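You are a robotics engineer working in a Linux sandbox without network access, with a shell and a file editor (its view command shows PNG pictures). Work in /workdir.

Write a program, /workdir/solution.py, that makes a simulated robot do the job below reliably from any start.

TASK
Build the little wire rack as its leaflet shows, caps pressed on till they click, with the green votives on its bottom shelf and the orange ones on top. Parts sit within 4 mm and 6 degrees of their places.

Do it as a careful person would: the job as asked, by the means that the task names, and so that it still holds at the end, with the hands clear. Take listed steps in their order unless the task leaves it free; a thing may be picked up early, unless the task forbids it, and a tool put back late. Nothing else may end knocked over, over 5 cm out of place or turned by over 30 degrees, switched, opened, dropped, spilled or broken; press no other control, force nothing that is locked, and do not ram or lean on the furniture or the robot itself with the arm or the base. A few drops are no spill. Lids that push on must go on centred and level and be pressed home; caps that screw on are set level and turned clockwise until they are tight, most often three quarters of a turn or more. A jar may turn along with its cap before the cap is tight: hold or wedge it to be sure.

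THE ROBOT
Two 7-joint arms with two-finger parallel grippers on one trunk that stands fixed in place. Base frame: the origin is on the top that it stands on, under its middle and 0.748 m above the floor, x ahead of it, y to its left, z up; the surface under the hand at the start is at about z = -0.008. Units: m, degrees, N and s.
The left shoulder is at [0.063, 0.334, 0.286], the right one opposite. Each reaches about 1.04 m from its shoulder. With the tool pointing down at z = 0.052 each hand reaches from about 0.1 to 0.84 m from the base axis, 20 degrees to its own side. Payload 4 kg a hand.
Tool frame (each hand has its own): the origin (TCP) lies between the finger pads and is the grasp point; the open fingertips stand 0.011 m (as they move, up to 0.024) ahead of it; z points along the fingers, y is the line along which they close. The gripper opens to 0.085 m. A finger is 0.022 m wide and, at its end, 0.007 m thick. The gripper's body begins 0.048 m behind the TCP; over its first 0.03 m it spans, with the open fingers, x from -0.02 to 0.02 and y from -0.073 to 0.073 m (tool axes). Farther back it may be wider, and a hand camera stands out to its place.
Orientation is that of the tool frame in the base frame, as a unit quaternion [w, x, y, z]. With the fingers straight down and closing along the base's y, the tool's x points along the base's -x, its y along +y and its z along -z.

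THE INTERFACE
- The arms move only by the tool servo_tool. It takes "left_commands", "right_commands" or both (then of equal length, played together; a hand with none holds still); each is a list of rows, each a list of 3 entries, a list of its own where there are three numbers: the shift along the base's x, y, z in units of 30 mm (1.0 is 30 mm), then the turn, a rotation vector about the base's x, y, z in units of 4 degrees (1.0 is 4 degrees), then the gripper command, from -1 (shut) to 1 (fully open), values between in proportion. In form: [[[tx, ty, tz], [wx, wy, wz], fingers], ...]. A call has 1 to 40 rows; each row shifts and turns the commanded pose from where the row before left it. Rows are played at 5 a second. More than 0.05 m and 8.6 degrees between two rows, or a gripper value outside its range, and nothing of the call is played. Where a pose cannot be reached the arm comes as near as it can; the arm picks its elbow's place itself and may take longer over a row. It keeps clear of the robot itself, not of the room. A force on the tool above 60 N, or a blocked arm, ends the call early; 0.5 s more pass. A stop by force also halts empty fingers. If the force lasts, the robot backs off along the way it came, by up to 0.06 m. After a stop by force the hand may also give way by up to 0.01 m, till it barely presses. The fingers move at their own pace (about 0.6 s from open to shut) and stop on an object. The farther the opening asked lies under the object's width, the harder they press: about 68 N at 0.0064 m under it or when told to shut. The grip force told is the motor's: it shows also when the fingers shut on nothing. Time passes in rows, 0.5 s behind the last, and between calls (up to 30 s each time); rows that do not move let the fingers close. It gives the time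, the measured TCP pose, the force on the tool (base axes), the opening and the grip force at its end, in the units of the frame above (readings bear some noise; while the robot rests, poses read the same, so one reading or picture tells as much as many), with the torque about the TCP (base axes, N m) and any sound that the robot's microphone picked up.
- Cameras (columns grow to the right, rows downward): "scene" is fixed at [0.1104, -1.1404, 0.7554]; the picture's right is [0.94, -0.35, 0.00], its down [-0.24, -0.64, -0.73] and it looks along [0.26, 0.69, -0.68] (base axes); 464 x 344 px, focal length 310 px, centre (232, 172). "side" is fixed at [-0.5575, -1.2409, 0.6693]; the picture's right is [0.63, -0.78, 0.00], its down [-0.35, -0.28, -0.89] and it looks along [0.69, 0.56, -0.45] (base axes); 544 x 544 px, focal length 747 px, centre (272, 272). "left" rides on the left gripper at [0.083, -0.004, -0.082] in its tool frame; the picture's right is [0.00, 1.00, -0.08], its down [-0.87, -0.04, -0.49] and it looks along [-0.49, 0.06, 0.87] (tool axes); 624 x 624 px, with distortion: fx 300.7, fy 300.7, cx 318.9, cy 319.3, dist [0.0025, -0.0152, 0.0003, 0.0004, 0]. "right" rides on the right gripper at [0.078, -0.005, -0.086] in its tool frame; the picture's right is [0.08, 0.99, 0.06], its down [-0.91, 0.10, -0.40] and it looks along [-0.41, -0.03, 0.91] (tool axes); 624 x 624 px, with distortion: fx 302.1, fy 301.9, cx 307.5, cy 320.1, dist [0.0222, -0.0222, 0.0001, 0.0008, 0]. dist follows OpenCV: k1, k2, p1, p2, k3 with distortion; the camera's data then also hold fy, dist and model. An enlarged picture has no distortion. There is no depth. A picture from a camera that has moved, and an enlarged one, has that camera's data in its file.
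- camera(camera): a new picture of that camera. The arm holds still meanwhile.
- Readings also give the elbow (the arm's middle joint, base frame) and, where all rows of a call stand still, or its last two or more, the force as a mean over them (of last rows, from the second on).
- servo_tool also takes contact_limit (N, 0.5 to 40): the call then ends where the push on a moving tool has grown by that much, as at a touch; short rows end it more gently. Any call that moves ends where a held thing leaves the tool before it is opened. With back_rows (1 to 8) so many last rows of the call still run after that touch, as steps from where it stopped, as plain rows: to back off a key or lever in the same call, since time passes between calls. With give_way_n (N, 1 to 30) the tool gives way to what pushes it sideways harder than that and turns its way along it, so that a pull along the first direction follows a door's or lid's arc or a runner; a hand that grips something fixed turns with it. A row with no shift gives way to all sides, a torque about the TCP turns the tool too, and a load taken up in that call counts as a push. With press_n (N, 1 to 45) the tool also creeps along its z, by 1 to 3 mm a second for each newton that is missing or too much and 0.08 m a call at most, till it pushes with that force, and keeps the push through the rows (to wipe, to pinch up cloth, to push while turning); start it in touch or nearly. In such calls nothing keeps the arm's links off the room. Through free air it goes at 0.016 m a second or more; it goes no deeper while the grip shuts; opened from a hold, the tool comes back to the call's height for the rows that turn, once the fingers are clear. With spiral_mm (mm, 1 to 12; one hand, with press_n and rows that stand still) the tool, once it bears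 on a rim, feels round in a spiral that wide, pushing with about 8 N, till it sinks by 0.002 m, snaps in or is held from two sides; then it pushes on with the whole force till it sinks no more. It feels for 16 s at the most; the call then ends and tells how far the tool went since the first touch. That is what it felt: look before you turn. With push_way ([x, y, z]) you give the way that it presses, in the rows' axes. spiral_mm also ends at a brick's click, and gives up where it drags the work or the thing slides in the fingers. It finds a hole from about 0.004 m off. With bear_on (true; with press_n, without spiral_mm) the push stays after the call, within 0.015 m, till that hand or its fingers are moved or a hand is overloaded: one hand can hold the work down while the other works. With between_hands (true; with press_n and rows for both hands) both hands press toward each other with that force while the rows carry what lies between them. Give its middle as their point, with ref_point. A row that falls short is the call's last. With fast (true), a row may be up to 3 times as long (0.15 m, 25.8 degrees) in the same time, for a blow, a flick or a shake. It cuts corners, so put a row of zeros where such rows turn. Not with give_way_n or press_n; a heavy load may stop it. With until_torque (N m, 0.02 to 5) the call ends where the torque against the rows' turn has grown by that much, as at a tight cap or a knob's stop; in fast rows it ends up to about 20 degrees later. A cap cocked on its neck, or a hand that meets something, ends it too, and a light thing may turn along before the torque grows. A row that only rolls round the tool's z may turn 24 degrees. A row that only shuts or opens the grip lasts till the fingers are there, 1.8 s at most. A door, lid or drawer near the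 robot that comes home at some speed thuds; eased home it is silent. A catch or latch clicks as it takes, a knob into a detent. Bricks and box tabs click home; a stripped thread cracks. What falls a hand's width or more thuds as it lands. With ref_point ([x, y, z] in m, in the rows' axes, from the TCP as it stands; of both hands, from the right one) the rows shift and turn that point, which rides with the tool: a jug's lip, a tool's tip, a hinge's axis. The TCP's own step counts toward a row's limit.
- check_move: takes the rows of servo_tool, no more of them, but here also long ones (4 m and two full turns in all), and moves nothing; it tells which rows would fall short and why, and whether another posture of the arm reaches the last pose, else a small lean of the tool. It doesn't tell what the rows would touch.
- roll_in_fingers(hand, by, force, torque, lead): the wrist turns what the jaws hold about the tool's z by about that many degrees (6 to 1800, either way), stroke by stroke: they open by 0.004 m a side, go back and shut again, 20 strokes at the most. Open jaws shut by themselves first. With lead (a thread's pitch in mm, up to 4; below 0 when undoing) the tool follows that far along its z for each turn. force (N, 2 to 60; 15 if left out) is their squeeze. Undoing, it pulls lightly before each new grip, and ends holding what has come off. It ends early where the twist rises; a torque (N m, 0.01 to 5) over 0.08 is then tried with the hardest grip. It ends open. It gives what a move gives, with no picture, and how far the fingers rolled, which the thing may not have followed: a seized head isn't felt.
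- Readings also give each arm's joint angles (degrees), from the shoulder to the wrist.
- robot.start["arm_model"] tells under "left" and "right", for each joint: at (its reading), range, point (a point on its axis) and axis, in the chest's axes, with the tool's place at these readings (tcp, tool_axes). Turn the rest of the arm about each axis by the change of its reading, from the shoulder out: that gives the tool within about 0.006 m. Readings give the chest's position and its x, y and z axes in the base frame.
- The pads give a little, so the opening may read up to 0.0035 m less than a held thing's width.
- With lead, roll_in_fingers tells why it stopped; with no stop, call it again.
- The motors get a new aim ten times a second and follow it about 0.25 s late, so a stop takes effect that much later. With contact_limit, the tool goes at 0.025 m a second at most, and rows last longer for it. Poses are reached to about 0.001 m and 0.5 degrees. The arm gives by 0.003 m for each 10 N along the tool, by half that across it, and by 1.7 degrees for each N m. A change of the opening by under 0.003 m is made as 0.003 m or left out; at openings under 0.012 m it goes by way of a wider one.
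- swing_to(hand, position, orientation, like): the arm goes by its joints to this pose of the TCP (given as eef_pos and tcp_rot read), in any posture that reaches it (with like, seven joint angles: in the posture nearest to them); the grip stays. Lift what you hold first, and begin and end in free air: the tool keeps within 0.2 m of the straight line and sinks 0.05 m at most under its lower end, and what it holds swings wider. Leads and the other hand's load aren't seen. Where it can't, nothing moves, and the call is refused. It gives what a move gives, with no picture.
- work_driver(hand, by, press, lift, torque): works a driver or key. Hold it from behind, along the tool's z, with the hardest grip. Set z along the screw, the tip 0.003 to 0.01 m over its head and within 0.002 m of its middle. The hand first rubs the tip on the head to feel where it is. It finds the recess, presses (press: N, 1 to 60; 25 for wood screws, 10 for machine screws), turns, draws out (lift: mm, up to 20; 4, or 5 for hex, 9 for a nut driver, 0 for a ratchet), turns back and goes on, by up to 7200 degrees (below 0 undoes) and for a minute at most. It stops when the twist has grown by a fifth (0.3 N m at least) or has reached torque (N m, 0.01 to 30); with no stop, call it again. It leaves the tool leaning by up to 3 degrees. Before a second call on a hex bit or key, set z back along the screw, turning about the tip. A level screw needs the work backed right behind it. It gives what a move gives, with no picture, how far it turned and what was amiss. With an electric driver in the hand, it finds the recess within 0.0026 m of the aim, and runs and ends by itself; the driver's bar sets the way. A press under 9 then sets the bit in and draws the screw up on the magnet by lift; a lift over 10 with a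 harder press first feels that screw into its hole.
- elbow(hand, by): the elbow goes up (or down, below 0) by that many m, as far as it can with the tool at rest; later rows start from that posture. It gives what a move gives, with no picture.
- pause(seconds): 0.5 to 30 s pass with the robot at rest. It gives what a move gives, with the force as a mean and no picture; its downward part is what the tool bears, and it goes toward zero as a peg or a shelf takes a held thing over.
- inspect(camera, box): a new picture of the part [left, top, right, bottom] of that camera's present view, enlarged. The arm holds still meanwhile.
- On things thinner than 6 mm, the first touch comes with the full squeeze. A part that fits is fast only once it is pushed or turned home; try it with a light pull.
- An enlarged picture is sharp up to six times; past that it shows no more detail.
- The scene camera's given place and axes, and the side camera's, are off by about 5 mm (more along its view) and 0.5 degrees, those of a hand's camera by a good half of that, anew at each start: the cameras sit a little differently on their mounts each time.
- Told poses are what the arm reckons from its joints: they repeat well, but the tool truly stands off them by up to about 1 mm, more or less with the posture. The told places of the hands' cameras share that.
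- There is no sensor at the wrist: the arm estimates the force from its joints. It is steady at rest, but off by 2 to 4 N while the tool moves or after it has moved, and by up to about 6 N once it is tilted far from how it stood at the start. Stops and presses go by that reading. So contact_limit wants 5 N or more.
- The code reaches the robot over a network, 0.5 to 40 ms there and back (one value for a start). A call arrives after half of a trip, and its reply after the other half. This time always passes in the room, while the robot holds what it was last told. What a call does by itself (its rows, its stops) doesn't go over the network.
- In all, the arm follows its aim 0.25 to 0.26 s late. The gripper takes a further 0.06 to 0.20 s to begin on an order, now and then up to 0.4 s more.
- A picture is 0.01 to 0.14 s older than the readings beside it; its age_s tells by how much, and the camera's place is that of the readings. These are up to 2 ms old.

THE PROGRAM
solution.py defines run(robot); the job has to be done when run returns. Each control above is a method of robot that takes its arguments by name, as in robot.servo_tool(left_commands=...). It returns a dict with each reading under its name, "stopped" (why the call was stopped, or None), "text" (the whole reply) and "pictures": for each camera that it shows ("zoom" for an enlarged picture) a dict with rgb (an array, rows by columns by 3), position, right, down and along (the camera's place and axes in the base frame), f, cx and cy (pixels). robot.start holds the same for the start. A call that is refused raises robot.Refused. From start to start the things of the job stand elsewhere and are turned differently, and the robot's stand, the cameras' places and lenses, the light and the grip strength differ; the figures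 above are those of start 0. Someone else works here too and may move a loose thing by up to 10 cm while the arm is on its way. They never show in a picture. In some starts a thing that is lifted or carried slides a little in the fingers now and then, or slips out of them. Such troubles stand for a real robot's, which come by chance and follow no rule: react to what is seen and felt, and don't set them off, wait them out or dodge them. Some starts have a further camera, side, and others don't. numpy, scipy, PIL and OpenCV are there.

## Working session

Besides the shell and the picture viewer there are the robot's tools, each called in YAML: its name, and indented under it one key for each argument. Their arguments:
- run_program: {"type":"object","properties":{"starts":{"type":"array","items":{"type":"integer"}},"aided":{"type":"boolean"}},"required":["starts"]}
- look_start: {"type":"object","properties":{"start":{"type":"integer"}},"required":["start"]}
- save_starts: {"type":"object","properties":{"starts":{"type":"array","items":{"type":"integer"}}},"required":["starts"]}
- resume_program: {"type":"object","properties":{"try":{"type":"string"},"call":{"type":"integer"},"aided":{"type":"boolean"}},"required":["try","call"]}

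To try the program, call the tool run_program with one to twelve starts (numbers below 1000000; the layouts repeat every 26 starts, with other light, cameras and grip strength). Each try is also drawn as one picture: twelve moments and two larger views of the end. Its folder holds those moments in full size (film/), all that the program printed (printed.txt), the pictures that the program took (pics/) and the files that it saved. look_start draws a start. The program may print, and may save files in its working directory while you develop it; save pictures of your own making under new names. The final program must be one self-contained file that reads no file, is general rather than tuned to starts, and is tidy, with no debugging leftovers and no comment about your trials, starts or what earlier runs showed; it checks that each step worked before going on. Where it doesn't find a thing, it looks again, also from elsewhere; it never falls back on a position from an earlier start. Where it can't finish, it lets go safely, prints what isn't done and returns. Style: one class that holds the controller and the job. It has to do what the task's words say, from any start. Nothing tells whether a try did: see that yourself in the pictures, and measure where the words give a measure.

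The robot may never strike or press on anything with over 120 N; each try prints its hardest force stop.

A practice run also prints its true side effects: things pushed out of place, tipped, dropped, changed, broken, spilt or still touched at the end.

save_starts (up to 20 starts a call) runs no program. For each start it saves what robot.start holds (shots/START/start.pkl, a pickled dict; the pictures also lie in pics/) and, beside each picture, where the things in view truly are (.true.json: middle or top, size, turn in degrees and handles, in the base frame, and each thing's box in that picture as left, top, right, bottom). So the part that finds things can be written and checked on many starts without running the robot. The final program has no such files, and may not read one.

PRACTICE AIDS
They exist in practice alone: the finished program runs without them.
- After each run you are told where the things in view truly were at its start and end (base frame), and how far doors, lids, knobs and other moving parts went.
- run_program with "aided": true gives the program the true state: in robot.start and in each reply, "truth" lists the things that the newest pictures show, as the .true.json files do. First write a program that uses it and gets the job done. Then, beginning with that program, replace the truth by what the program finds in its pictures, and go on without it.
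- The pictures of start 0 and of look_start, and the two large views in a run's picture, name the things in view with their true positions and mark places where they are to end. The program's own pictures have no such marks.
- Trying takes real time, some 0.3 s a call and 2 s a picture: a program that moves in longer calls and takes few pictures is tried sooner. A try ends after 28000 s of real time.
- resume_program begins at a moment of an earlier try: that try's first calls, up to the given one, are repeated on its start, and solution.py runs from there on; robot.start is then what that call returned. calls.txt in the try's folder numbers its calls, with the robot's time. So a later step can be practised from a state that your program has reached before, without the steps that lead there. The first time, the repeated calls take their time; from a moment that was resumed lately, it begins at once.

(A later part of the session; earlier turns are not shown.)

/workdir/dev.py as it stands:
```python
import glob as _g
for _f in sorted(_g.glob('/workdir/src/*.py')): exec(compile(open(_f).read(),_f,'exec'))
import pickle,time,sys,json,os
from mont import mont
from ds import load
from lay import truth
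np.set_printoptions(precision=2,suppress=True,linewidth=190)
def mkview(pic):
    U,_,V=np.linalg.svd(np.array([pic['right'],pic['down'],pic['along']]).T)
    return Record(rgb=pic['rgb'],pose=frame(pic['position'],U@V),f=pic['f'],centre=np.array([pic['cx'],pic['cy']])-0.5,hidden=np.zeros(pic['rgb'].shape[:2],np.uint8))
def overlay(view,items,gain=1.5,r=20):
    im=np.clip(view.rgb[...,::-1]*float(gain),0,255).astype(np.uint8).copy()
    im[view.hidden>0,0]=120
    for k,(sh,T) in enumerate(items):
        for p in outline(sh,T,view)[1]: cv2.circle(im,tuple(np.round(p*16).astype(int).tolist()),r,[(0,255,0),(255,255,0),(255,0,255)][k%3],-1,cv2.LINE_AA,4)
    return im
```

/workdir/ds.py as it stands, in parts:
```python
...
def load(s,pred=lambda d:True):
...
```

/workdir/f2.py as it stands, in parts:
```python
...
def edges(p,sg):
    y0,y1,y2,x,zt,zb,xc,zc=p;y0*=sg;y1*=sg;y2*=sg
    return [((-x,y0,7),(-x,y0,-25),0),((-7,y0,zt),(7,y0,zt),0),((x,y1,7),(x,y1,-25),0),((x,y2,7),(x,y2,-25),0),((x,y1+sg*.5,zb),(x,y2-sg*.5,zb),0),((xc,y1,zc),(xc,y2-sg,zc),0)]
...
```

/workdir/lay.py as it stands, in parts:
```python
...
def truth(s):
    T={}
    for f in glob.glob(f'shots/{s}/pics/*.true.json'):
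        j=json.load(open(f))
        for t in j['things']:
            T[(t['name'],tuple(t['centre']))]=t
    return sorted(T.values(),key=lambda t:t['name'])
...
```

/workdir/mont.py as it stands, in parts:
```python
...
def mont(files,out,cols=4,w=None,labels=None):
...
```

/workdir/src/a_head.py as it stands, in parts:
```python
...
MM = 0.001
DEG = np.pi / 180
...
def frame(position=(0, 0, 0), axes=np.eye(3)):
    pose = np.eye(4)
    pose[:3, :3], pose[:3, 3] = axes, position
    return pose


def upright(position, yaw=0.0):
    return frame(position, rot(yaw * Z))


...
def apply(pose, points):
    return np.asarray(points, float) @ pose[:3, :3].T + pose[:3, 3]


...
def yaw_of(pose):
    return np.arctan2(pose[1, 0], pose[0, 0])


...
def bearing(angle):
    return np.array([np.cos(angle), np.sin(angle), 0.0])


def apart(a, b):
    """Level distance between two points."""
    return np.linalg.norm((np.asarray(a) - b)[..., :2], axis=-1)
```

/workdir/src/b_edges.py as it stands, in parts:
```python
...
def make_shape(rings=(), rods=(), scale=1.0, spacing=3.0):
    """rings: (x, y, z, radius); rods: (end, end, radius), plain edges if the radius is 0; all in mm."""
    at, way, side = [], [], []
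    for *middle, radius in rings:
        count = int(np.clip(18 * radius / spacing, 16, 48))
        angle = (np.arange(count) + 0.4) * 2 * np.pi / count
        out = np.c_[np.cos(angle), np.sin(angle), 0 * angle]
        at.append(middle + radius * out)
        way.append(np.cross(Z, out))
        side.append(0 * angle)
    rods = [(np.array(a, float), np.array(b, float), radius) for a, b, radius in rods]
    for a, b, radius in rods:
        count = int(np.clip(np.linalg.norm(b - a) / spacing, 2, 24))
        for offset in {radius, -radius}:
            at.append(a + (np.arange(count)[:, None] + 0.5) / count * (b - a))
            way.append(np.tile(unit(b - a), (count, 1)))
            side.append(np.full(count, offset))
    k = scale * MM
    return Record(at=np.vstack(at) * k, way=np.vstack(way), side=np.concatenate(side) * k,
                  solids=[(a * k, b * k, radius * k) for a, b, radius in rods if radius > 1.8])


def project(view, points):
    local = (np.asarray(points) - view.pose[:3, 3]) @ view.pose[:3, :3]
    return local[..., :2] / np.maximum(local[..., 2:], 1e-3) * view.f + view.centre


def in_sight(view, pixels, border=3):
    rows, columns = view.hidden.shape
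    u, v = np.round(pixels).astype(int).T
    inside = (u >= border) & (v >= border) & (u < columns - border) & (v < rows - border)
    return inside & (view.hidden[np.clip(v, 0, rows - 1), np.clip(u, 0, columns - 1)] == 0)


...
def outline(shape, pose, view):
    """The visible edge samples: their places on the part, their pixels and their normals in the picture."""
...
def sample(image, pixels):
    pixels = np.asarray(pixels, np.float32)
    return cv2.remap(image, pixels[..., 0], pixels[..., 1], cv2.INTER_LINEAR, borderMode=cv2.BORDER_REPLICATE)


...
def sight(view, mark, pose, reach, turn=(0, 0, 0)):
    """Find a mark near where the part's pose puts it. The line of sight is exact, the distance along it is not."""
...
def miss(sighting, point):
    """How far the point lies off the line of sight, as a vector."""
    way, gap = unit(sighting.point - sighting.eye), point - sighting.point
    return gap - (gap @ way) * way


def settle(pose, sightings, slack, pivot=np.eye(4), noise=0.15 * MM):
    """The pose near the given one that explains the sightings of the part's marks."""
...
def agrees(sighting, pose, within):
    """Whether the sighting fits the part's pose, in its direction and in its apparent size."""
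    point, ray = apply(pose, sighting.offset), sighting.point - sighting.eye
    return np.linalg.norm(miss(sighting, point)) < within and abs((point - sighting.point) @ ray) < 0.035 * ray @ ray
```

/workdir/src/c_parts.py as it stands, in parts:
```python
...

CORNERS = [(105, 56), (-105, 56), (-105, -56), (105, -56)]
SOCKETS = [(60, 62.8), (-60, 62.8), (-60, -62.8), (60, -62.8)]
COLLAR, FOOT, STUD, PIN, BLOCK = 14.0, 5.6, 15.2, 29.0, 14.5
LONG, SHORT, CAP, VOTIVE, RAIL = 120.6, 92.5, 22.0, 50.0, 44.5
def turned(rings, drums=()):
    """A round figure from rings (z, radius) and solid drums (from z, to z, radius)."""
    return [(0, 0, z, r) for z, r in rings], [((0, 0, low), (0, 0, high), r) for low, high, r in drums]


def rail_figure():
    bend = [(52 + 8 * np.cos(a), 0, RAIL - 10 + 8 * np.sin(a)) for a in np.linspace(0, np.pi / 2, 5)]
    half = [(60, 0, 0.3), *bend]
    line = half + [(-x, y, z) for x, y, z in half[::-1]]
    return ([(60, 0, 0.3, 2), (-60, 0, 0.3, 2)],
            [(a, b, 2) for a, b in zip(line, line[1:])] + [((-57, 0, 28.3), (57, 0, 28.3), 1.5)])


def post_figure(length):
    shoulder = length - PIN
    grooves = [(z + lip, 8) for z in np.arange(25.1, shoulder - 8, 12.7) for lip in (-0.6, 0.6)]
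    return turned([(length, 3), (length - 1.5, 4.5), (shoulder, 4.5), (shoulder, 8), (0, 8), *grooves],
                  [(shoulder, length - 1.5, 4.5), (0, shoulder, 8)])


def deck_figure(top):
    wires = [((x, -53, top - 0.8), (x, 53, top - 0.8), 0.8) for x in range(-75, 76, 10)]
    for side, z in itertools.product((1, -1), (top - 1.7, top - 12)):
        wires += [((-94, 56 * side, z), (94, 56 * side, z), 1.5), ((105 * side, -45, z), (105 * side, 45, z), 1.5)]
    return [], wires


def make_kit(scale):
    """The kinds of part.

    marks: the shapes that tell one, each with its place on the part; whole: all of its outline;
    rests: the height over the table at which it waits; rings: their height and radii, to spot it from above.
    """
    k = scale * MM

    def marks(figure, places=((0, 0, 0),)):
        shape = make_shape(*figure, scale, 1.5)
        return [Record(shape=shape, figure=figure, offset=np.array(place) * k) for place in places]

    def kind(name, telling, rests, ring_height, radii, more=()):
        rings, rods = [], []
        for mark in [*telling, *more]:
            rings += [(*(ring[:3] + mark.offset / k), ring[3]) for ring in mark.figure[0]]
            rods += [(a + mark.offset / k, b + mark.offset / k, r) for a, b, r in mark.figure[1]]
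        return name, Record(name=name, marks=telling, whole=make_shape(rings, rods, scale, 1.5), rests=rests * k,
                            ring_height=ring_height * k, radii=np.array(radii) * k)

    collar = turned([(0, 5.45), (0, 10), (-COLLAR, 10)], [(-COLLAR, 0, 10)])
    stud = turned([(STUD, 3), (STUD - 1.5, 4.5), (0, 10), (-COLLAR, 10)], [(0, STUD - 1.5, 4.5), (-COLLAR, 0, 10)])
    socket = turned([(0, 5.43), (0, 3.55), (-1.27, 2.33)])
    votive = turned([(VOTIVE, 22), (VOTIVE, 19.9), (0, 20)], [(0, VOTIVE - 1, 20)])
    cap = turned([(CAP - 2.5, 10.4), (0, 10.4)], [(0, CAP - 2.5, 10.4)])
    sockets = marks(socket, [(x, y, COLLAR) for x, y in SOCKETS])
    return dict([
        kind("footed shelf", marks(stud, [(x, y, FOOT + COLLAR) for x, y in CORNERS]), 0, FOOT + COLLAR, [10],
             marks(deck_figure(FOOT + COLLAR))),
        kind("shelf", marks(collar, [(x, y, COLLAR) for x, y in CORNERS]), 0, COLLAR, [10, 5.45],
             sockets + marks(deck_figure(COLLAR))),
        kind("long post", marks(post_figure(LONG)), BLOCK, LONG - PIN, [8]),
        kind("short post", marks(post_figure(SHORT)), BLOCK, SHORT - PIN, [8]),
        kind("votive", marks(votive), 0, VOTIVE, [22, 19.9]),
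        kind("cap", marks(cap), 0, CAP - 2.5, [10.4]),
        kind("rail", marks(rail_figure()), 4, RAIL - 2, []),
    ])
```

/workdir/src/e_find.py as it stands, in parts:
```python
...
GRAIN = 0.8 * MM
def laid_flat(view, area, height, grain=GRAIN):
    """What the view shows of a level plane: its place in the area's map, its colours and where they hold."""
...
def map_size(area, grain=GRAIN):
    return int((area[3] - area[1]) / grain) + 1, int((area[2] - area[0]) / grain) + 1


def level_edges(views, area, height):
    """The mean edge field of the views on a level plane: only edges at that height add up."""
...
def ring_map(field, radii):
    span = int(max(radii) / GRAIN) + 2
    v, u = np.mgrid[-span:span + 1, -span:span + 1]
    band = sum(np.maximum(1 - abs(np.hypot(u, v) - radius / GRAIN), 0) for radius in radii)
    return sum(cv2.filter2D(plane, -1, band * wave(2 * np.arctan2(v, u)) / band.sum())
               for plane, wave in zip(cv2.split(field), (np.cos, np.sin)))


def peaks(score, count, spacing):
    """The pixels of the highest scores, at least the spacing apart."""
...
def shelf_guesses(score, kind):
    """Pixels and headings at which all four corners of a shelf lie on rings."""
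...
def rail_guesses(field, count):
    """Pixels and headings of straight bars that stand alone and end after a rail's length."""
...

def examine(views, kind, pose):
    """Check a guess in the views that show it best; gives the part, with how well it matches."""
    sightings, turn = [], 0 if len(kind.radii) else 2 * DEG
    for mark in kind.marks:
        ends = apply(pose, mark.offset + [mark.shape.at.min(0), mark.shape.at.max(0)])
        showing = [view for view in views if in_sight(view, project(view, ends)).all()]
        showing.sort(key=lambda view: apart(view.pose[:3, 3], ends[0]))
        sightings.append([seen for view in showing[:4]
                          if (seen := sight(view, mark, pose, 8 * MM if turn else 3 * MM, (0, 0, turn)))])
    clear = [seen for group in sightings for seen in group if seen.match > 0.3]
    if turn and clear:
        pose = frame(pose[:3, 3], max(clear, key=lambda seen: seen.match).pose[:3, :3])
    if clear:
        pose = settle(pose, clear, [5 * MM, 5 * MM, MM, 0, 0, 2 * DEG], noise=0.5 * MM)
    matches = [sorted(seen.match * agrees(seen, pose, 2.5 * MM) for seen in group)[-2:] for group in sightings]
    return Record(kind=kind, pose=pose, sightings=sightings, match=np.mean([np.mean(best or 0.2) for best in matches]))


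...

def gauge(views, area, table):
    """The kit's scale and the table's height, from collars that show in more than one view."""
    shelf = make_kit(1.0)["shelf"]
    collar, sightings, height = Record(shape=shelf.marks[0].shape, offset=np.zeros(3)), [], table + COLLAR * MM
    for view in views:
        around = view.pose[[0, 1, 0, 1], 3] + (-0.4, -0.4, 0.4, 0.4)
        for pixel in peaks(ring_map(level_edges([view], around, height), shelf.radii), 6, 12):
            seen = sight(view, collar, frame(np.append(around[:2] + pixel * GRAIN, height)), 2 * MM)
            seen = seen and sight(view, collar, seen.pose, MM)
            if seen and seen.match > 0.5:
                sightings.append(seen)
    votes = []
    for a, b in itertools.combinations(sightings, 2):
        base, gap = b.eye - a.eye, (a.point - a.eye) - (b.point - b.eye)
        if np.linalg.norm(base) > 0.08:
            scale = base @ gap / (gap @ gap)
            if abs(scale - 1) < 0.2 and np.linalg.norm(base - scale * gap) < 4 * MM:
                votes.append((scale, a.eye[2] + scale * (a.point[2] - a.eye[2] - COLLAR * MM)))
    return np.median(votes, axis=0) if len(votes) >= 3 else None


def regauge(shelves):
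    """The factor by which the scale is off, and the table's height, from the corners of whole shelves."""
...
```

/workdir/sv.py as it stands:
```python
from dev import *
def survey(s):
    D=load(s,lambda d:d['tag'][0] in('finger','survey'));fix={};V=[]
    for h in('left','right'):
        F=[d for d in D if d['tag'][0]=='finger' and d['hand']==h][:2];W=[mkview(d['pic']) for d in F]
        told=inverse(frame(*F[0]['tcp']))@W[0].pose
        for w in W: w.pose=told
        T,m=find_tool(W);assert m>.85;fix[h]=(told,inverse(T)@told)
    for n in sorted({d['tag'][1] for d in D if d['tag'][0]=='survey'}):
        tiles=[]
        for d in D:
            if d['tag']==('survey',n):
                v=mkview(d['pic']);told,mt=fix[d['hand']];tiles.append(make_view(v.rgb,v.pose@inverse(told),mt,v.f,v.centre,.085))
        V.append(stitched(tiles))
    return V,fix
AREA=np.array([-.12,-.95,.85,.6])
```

View /workdir/v/a.png

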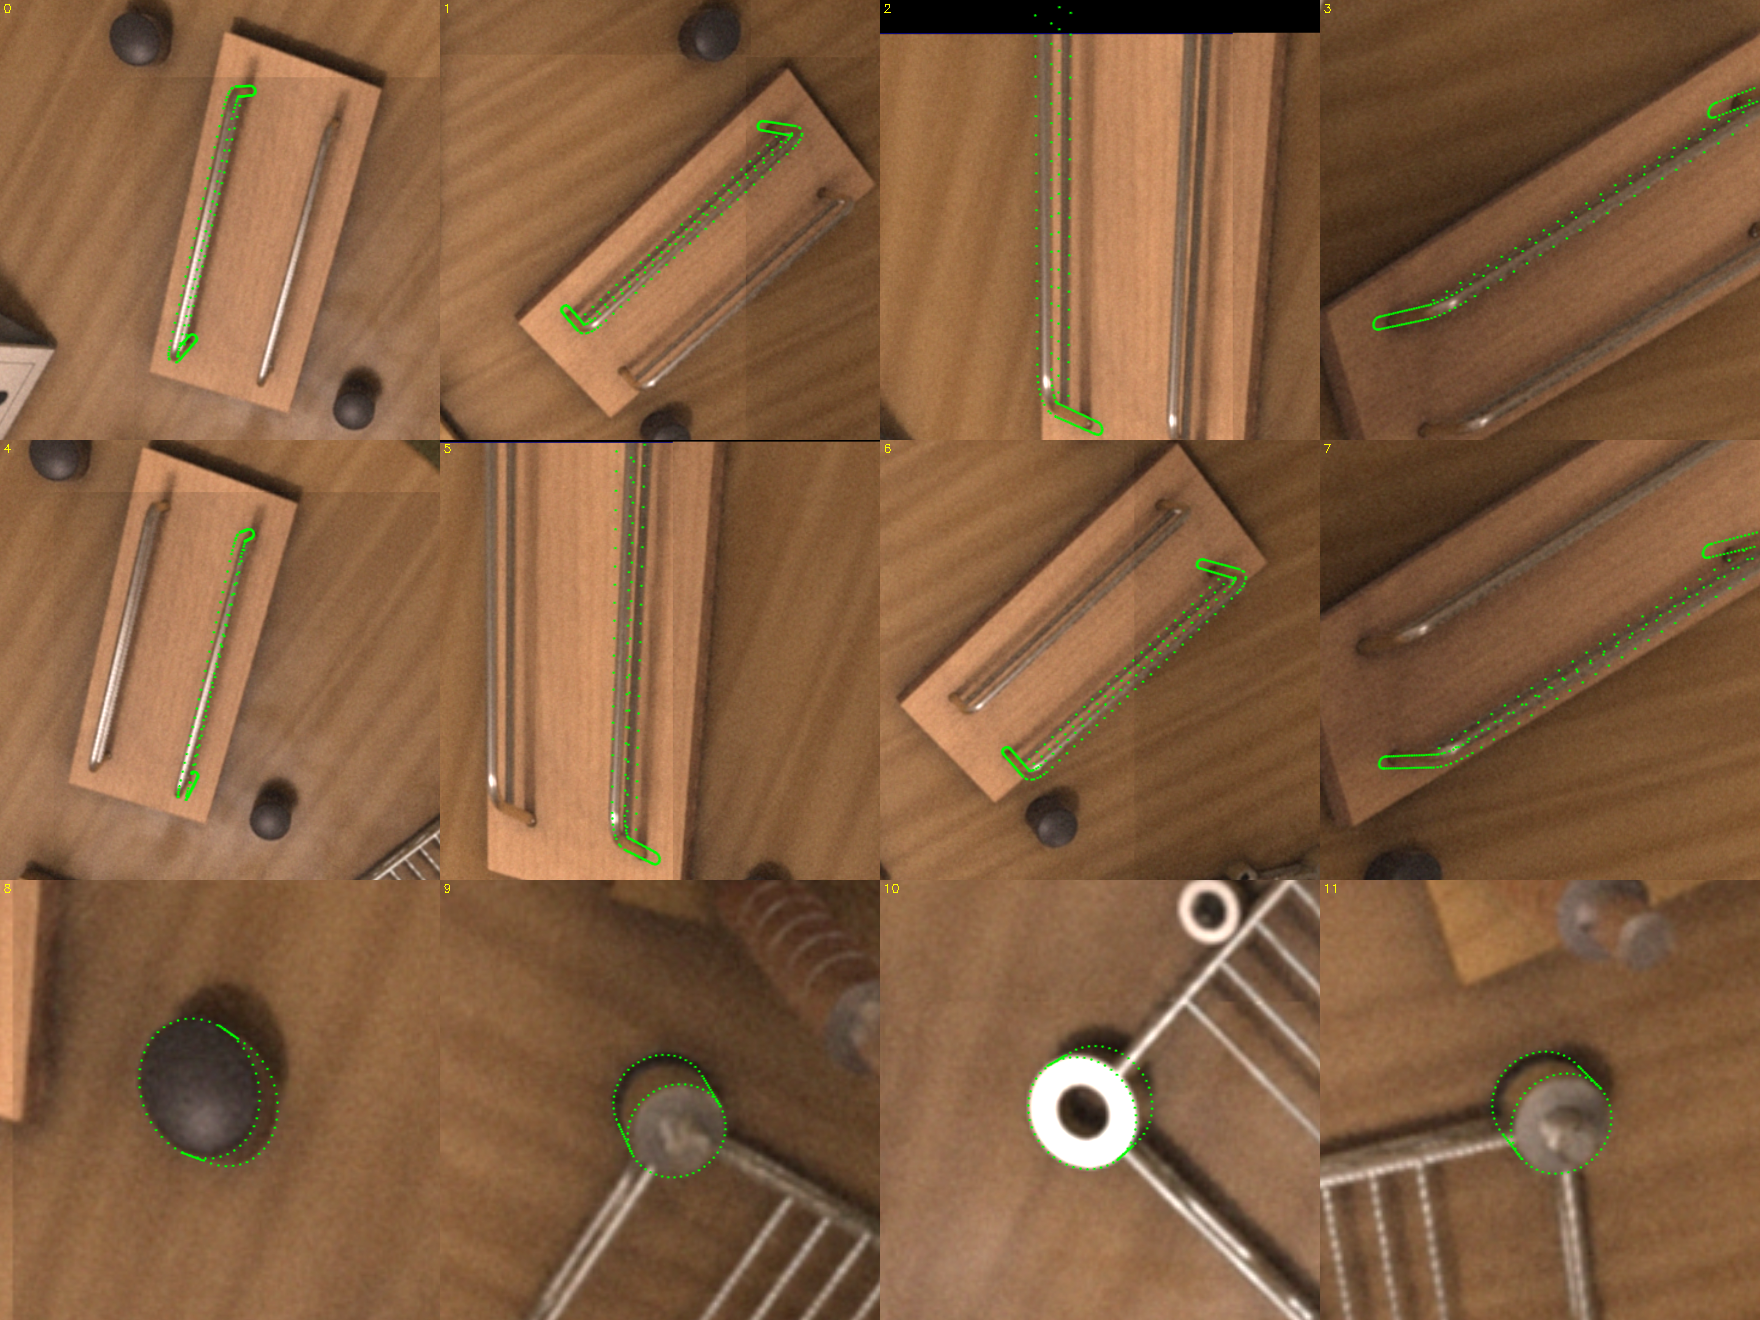

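```bash
cd /workdir && python - <<'E'
s=open('src/b_edges.py').read()
s=s.replace("/ spacing, 2, 24))","/ spacing, 2, 48))")
open('src/b_edges.py','w').write(s)
s=open('src/c_parts.py').read()
s=s.replace('''def rail_figure():
    bend = [(52 + 8 * np.cos(a), 0, RAIL - 10 + 8 * np.sin(a)) for a in np.linspace(0, np.pi / 2, 5)]
    half = [(60, 0, 0.3), *bend]
    line = half + [(-x, y, z) for x, y, z in half[::-1]]
    return ([(60, 0, 0.3, 2), (-60, 0, 0.3, 2)],
            [(a, b, 2) for a, b in zip(line, line[1:])] + [((-57, 0, 28.3), (57, 0, 28.3), 1.5)])
''','''def rail_figure():
    bend = [(52 + 8 * np.cos(a), 0, RAIL - 10 + 8 * np.sin(a)) for a in np.linspace(0, np.pi / 2, 5)]
    half = [(60, 0, LEG), *bend]
    line = half + [(-x, y, z) for x, y, z in half[::-1]]
    return [], [(a, b, 2) for a, b in zip(line, line[1:])] + [((-57, 0, 28.3), (57, 0, 28.3), 1.5)]
''')
s=s.replace("COLLAR, FOOT, STUD, PIN, BLOCK = 14.0, 5.6, 15.2, 29.0, 14.5","COLLAR, FOOT, STUD, PIN, BLOCK, LEG = 14.0, 5.6, 15.2, 29.0, 14.5, 10.5")
s=s[:s.index("def make_kit")]+'''def make_kit(scale):
    """The kinds of part.

    marks: the shapes that tell one, each with its place on the part. whole: all of its outline.
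    bulk: the room it takes, as blocks (x, y, from z, to z, half length, half width, rounding).
    rests: how high over the table it waits. rings: their height and radii, to spot it from above.
    """
    k = scale * MM

    def marks(figure, places=((0, 0, 0),)):
        shape = make_shape(*figure, scale, 1.5)
        return [Record(shape=shape, figure=figure, offset=np.array(place) * k) for place in places]

    def kind(name, telling, more, bulk, rests, rings):
        circles, rods = [], []
        for mark in telling + more:
            circles += [(*(ring[:3] + mark.offset / k), ring[3]) for ring in mark.figure[0]]
            rods += [(a + mark.offset / k, b + mark.offset / k, r) for a, b, r in mark.figure[1]]
        return name, Record(name=name, marks=telling, whole=make_shape(circles, rods, scale, 1.5),
                            bulk=np.array(bulk) * k, rests=rests * k, rings=np.array(rings) * k)

    def shelf(name, corner, top, height, more):
        bulk = [(0, 0, 0, top, 76, 69, 0), *((x, y, 0, height, 0, 0, 11) for x, y in CORNERS)]
        bulk += [(105 * side, 0, 0, top, 2, 56, 0) for side in (1, -1)] + [(0, 56 * side, 0, top, 105, 2, 0) for side in (1, -1)]
        return kind(name, marks(corner, [(x, y, top) for x, y in CORNERS]), more + marks(deck_figure(top)), bulk, 0,
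                    (top, 10, 5.45)[:2 + len(more) // 4])

    def post(name, length):
        bulk = [(0, 0, 0, length - PIN, 0, 0, 8), (0, 0, 0, length, 0, 0, 4.5)]
        return kind(name, marks(post_figure(length)), [], bulk, BLOCK, (length - PIN, 8))

    collar = turned([(0, 5.45), (0, 10), (-COLLAR, 10)], [(-COLLAR, 0, 10)])
    stud = turned([(STUD, 3), (STUD - 1.5, 4.5), (0, 10), (-COLLAR, 10)], [(0, STUD - 1.5, 4.5), (-COLLAR, 0, 10)])
    sockets = marks(turned([(0, 5.43), (0, 3.55), (-1.27, 2.33)]), [(x, y, COLLAR) for x, y in SOCKETS])
    votive = marks(turned([(VOTIVE, 22), (VOTIVE, 19.9), (0, 20)], [(0, VOTIVE - 1, 20)]))
    cap = marks(turned([(CAP - 2.5, 10.4), (0, 10.4)], [(0, CAP - 2.5, 10.4)]))
    legs = marks(turned([(0.3, 2)], [(0.3, LEG, 2)]), [(60, 0, 0), (-60, 0, 0)])
    return dict([
        shelf("shelf", collar, COLLAR, COLLAR, sockets),
        shelf("footed shelf", stud, FOOT + COLLAR, FOOT + COLLAR + STUD, []),
        post("long post", LONG),
        post("short post", SHORT),
        kind("green votive", votive, [], [(0, 0, 0, VOTIVE, 0, 0, 22)], 0, (VOTIVE, 22, 19.9)),
        kind("orange votive", votive, [], [(0, 0, 0, VOTIVE, 0, 0, 22)], 0, (VOTIVE, 22, 19.9)),
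        kind("cap", cap, [], [(0, 0, 0, CAP, 0, 0, 10.4)], 0, (CAP - 2.5, 10.4)),
        kind("rail", marks(rail_figure()), legs, [(0, 0, 0, RAIL, 60, 0, 2)], BLOCK - LEG, (RAIL - 2,)),
    ])
'''
s=s.replace('(top, 10, 5.45)[:2 + len(more) // 4])','(top, 10))')
s=s.replace("CORNERS = [",'''COUNTS = {"shelf": 2, "footed shelf": 1, "long post": 4, "short post": 4, "green votive": 2, "orange votive": 2,
          "cap": 4, "rail": 2}
CORNERS = [''',1)
open('src/c_parts.py','w').write(s)
s=open('src/e_find.py').read()
a=s.index("def examine");b=s.index("def gauge")
s=s[:a]+'''def ring_colour(view, pose, height, radius):
    ring = apply(pose, [radius * bearing(angle) + height * Z for angle in np.arange(0, 2 * np.pi, 0.2)])
    return np.median(sample(view.rgb, project(view, ring)[None])[0], axis=0) + 4.0


def colour_fits(view, kind, pose):
    """Caps are much darker than what is round them; a votive's rim is told by its hue against its wax."""
    height, *radii = kind.rings
    if kind.name == "cap":
        return ring_colour(view, pose, height, 0.75 * radii[0]).sum() < 0.8 * ring_colour(view, pose, height, 2.5 * radii[0]).sum()
    if "votive" in kind.name:
        red, green, _ = ring_colour(view, pose, height, np.mean(radii)) / ring_colour(view, pose, 0.8 * height, 0.3 * radii[0])
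        return green > 1.06 * red if "green" in kind.name else red > 1.3 * green
    return True


def examine(views, kind, pose):
    """Check a guess in the views that show it best; gives the part, with how well it matches."""
    sightings, turn = [], 2 * DEG * (kind.name == "rail")
    for mark in kind.marks:
        ends = apply(pose, mark.offset + [mark.shape.at.min(0), mark.shape.at.max(0)])
        showing = [view for view in views if in_sight(view, project(view, ends)).all()]
        sightings.append([])
        for view in sorted(showing, key=lambda view: apart(view.pose[:3, 3], ends[0]))[:4]:
            seen = colour_fits(view, kind, pose) and sight(view, mark, pose, 8 * MM if turn else 3 * MM, (0, 0, turn))
            sightings[-1] += [seen] if seen else []
    clear = [seen for group in sightings for seen in group if seen.match > 0.3]
    if turn and clear:
        pose = frame(pose[:3, 3], max(clear, key=lambda seen: seen.match).pose[:3, :3])
    if clear:
        pose = settle(pose, clear, [5 * MM, 5 * MM, MM, 0, 0, 2 * DEG], noise=0.5 * MM)
    fill = [0.15] * min(len(views), 2)
    matches = [sorted([seen.match * agrees(seen, pose, 3 * MM) for seen in group] + fill)[-len(fill):] for group in sightings]
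    return Record(kind=kind, pose=pose, sightings=sightings, match=np.mean(matches))


def spot(views, kind, area, table, known, tries=30):
    """The parts of a kind that stand in the area, other than the known ones; the best matches come first."""
    height, *radii = kind.rings
    field = level_edges(views, area, table + kind.rests + height)
    if not radii:
        guesses = rail_guesses(field, tries)
    elif len(kind.marks) > 1:
        guesses = shelf_guesses(ring_map(field, radii), kind)
    else:
        guesses = [(pixel, 0) for pixel in peaks(ring_map(field, radii), tries, radii[0] / GRAIN)]

    def vacant(pose, others):
        return clearance(apply(pose, [0.5 * height * Z]), [block for part in others for block in blocks_of(part)]) > 5 * MM

    checked, found = [], []
    for pixel, yaw in guesses:
        pose = upright(np.append(area[:2] + pixel * GRAIN, table + kind.rests), yaw)
        if vacant(pose, known) and all(apart(pose[:3, 3], part.pose[:3, 3]) > 5 * MM for part in checked):
            checked.append(examine(views, kind, pose))
    for part in sorted(checked, key=lambda part: -part.match):
        found += [part] if vacant(part.pose, known + found) else []
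    return found


'''+s[b:]
s=s.replace("shelf.radii), 6, 12)","(10 * MM, 5.45 * MM)), 6, 12)")
open('src/e_find.py','w').write(s)
open('src/c_parts.py','a').write('''

def blocks_of(part, pose=None):
    """The room that a part takes: blocks with a pose, half sizes and a rounding of the upright edges."""
    pose = part.pose if pose is None else pose
    return [Record(pose=pose @ frame((x, y, (low + high) / 2)), half=np.array([a, b, (high - low) / 2]), rounding=rounding)
            for x, y, low, high, a, b, rounding in part.kind.bulk]


def clearance(points, blocks, radii=0.0, enough=0.05):
    """The least distance between balls at the points and the blocks, counted up to what is enough."""
    radii, least = np.broadcast_to(radii, len(points)), enough
    low, high = (points - radii[:, None]).min(0), (points + radii[:, None]).max(0)
    for block in blocks:
        middle, span = block.pose[:3, 3], abs(block.pose[:3, :3]) @ block.half + block.rounding + least
        if (middle - span < high).all() and (middle + span > low).all():
            x, y, z = (abs((points - middle) @ block.pose[:3, :3]) - block.half).T
            level = np.hypot(np.maximum(x, 0), np.maximum(y, 0)) + np.minimum(np.maximum(x, y), 0) - block.rounding
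            gaps = np.hypot(np.maximum(level, 0), np.maximum(z, 0)) + np.minimum(np.maximum(level, z), 0)
            least = min(least, (gaps - radii).min())
    return least
''')
E
cat > s1.py <<'E'
from sv import *
cv2.setNumThreads(1);os.makedirs('found',exist_ok=True)
for s in map(int,sys.argv[1:]):
    V,fix=survey(s);t=time.time();T=truth(s)
    sc,tz=gauge(V,AREA,-.005);kit=make_kit(sc)
    S=spot(V,kit['shelf'],AREA,tz,[]);f,tz2=regauge(S[:2]);kit=make_kit(sc*f)
    out=f'{s} s {sc:.3f} {sc*f:.4f} z {tz/MM:.1f} {tz2/MM:.1f} '+str([int(t['foot_top_z'][0]*1000) for t in T if 'foot' in t['name']]);known=[]
    for (name,n),key in zip(COUNTS.items(),['small','footed','long','short','green','orange','cap','rail']):
        P=spot(V,kit[name],AREA,tz2,known);known+=P[:n]
        e=[min([apart(p.pose[:3,3],np.array(t_['centre'])) for p in P[:n]]+[1])/MM for t_ in T if key in t_['name']]
        out+=f' |{name[:2]} '+','.join('%d'%(100*p.match) for p in P[n-1:n])+'/'+','.join('%d'%(100*p.match) for p in P[n:n+1])+' e%.1f'%max(e+[0])
    print(out,'%.0fs'%(time.time()-t),flush=True)
    pickle.dump(dict(scale=sc*f,table=tz2,parts=[(p.kind.name,p.pose) for p in known],fix=fix),open(f'found/{s}.pkl','wb'))
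    g=2*MM;A=np.full((len(V),*map_size(AREA,g),3),np.nan,np.float16)
    for a,v in zip(A,V):
        w,rgb,seen=laid_flat(v,AREA,tz2+.008,g);a[w][seen>0]=rgb[seen>0]
    import warnings;warnings.simplefilter('ignore')
    cv2.imwrite(f'found/{s}.png',np.nan_to_num(np.nanmedian(A.astype(np.float32),0))[...,::-1].astype(np.uint8))
E
(python s1.py $(seq 0 12) > /tmp/o1 2>&1 &) ; python s1.py $(seq 13 25) > /tmp/o2 2>&1; sleep 15; cat /tmp/o1 /tmp/o2
```

```text
0 s 1.021 1.0297 z -7.6 -7.6 [-8] |sh 72/57 e1.3 |fo 72/40 e0.3 |lo 49/28 e0.7 |sh 51/23 e0.9 |gr 74/25 e0.8 |or 80/15 e0.1 |ca 81/54 e0.0 |ra 76/40 e1.3 17s
1 s 1.001 0.9996 z -5.3 -5.5 [-5] |sh 66/45 e0.4 |fo 59/33 e0.4 |lo 48/22 e1.0 |sh 48/26 e0.8 |gr 69/29 e0.6 |or 74/15 e0.5 |ca 70/26 e0.0 |ra 65/36 e4.8 15s
Traceback (most recent call last):
  File "/workdir/s1.py", line 4, in <module>
    V,fix=survey(s);t=time.time();T=truth(s)
          ~~~~~~^^^
  File "/workdir/sv.py", line 8, in survey
    T,m=find_tool(W);assert m>.85;fix[h]=(told,inverse(T)@told)
                            ^^^^^
AssertionError
13 s 1.033 1.0385 z -0.3 -1.8 [-2] |sh 71/52 e0.9 |fo 62/25 e0.4 |lo 60/19 e0.8 |sh 58/22 e0.9 |gr 73/27 e1.0 |or 78/15 e0.5 |ca 76/40 e0.0 |ra 71/33 e1.5 15s
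14 s 1.030 1.0376 z -8.8 -8.9 [-8] |sh 70/54 e0.9 |fo 64/42 e0.7 |lo 53/34 e1.4 |sh 50/19 e0.9 |gr 70/25 e1.0 |or 42/15 e1.2 |ca 82/32 e0.0 |ra 70/55 e1.3 16s
15 s 0.946 0.9516 z 0.9 0.2 [0] |sh 74/50 e0.3 |fo 60/43 e0.5 |lo 53/23 e0.3 |sh 54/31 e0.9 |gr 70/50 e0.5 |or 73/15 e0.5 |ca 84/34 e0.0 |ra 58/45 e2.8 15s
16 s 1.011 1.0128 z -10.3 -10.7 [-9] |sh 57/54 e2.3 |fo 72/48 e1.2 |lo 51/27 e1.4 |sh 50/28 e1.4 |gr 72/54 e1.1 |or 76/15 e0.8 |ca 77/38 e0.0 |ra 67/41 e3.2 15s
17 s 1.015 1.0170 z -4.4 -3.8 [-3] |sh 71/49 e0.5 |fo 66/24 e0.7 |lo 48/20 e1.1 |sh 54/23 e0.7 |gr 70/42 e0.9 |or 69/15 e0.5 |ca 81/25 e0.0 |ra 73/37 e3.0 15s
18 s 0.934 0.9351 z -4.2 -4.5 [-4] |sh 73/50 e0.7 |fo 63/33 e0.2 |lo 60/32 e1.1 |sh 57/46 e1.1 |gr 71/42 e0.8 |or 70/15 e0.6 |ca 79/39 e0.0 |ra 72/72 e37.6 15s
19 s 0.929 0.9386 z -2.9 -3.1 [-3] |sh 67/51 e0.3 |fo 61/37 e0.6 |lo 51/36 e0.8 |sh 50/26 e0.8 |gr 66/51 e0.6 |or 69/15 e0.5 |ca 81/29 e0.0 |ra 67/46 e4.1 13s
20 s 0.933 0.9339 z -2.3 -2.5 [-3] |sh 70/46 e1.3 |fo 63/43 e0.8 |lo 47/19 e0.9 |sh 52/36 e0.8 |gr 70/33 e1.1 |or 74/15 e0.3 |ca 80/34 e0.0 |ra 67/31 e0.9 15s
21 s 1.025 1.0315 z 0.2 -0.3 [0] |sh 75/60 e0.3 |fo 73/51 e0.7 |lo 57/24 e0.6 |sh 58/31 e0.8 |gr 71/39 e0.5 |or 63/15 e0.7 |ca 84/34 e0.0 |ra 67/42 e1.5 14s
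22 s 0.985 0.9883 z -7.4 -7.5 [-8] |sh 59/50 e0.8 |fo 62/38 e0.5 |lo 54/24 e0.6 |sh 52/26 e0.8 |gr 70/44 e0.4 |or 74/15 e0.3 |ca 75/38 e0.0 |ra 62/58 e39.0 15s
23 s 0.994 0.9998 z -2.5 -2.1 [-2] |sh 75/47 e1.0 |fo 67/37 e0.5 |lo 54/27 e0.6 |sh 55/27 e0.6 |gr 79/45 e0.7 |or 79/24 e0.6 |ca 78/41 e0.0 |ra 75/36 e0.7 15s
24 s 0.953 0.9540 z -4.5 -4.7 [-5] |sh 63/48 e1.2 |fo 59/41 e0.3 |lo 55/19 e0.6 |sh 55/22 e0.9 |gr 72/30 e0.9 |or 71/15 e0.5 |ca 80/15 e0.0 |ra 74/40 e1.3 15s
25 s 1.002 1.0094 z -7.2 -6.8 [-8] |sh 72/48 e0.7 |fo 61/29 e0.6 |lo 53/38 e0.9 |sh 51/26 e0.7 |gr 68/51 e0.6 |or 71/15 e0.6 |ca 81/43 e0.0 |ra 73/36 e1.2 15s
```

```bash
cd /workdir && cat >> sv.py <<'E'
ims=[]
def show(V,p,n=3,half=.09):
    c=p.pose[:3,3]+.02*Z
    for v in sorted([v for v in V if in_sight(v,project(v,c[None])).all()],key=lambda v:apart(v.pose[:3,3],c))[:n]:
        u=project(v,c);k=160/(half*v.f/np.linalg.norm(c-v.pose[:3,3]));M=np.c_[k*np.eye(2),190-k*u]
        w=Record(rgb=cv2.warpAffine(v.rgb,M,(380,380)),hidden=cv2.warpAffine(v.hidden,M,(380,380)),pose=v.pose,f=v.f*k,centre=v.centre*k+M[:,2]);ims.append(overlay(w,[(p.kind.whole,p.pose)],r=8))
def tell(p): print(p.kind.name,p.pose[:3,3]/MM,round(yaw_of(p.pose)/DEG,1),round(p.match,2),[[(round(g.match,2),round(float(np.linalg.norm(miss(g,apply(p.pose,g.offset))))/MM,1),round(float(np.linalg.norm(apply(p.pose,g.offset)-g.eye)/np.linalg.norm(g.point-g.eye)),3)) for g in G] for G in p.sightings])
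E
sed -i 's/assert m>.85;/m<.85 and print("CAL",s,h,m);/' sv.py
cat > s2.py <<'E'
from sv import *
for s,name,idx,n,half in [(18,'rail',[0,1,2],2,.09),(16,'shelf',[1],2,.13),(22,'shelf',[1],2,.13),(14,'orange votive',[1],2,.05),(16,'green votive',[2],1,.05),(1,'rail',[0,1],1,.09)]:
    V,_=survey(s);F=pickle.load(open(f'found/{s}.pkl','rb'));kit=make_kit(F['scale']);P=spot(V,kit[name],AREA,F['table'],[])
    print(s,[t['centre'] for t in truth(s) if name in t['name']])
    for i in idx: tell(P[i]);show(V,P[i],n,half)
mont(ims,'v/a.png',5)
E
python s2.py
```

```text
18 [[0.42, -0.661, 0.02], [0.384, -0.653, 0.02]]
rail [479.27 311.52 -13.59] 143.6 0.75 [[(0.66, 2.2, 0.993), (0.83, 1.7, 0.997), (0.04, 10.7, 1.046)]]
rail [ 420.36 -662.45   -3.78] 77.5 0.73 [[(0.66, 7.1, 1.009), (0.78, 1.1, 0.997), (0.67, 1.2, 1.004), (0.63, 1.0, 1.01)]]
rail [ 384.54 -653.59   -1.5 ] 77.8 0.73 [[(0.7, 0.4, 1.0), (0.63, 0.8, 1.005), (0.75, 1.1, 0.999), (0.71, 3.7, 0.93)]]
16 [[0.293, -0.43, 0.009], [0.228, -0.115, -0.002], [0.059, -0.627, -0.002]]
shelf [  57.57 -628.84  -10.13] 175.0 0.58 [[(0.69, 0.2, 0.989)], [(0.73, 0.5, 0.998), (0.81, 0.5, 1.0), (0.51, 0.6, 0.999)], [(0.8, 0.3, 1.003), (0.64, 0.6, 1.004), (0.67, 0.4, 0.995)], [(0.63, 0.2, 0.992)]]
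22 [[0.292, -0.305, 0.01], [0.231, -0.055, -0.001], [0.039, -0.544, -0.001]]
shelf [  38.95 -543.2    -7.69] 96.9 0.6 [[(0.64, 0.4, 0.991)], [(0.73, 0.3, 0.989)], [(0.8, 0.1, 0.991), (0.79, 0.2, 0.993), (0.54, 0.4, 0.992)], [(0.72, 0.3, 0.998), (0.79, 0.4, 0.992), (0.62, 0.6, 0.983)]]
14 [[0.445, -0.043, 0.018]]
orange votive [445.11 -41.82  -8.98] 0.0 0.43 [[(0.7, 0.0, 0.999)]]
16 [[0.374, -0.236, 0.017], [0.453, -0.175, 0.017]]
green votive [472.75 -26.65 -10.8 ] 0.0 0.54 [[(0.93, 0.0, 0.995)]]
1 [[0.459, -0.537, 0.021], [0.42, -0.529, 0.021]]
rail [ 418.5  -529.18   -2.44] 78.1 0.72 [[(0.69, 0.6, 0.999), (0.74, 0.9, 1.003), (0.85, 3.7, 0.925), (0.64, 1.0, 0.979)]]
rail [ 459.45 -532.23   -2.66] 77.5 0.65 [[(0.62, 0.7, 1.004), (0.69, 2.9, 0.988), (0.78, 2.4, 0.906), (0.53, 1.4, 1.003)]]
```

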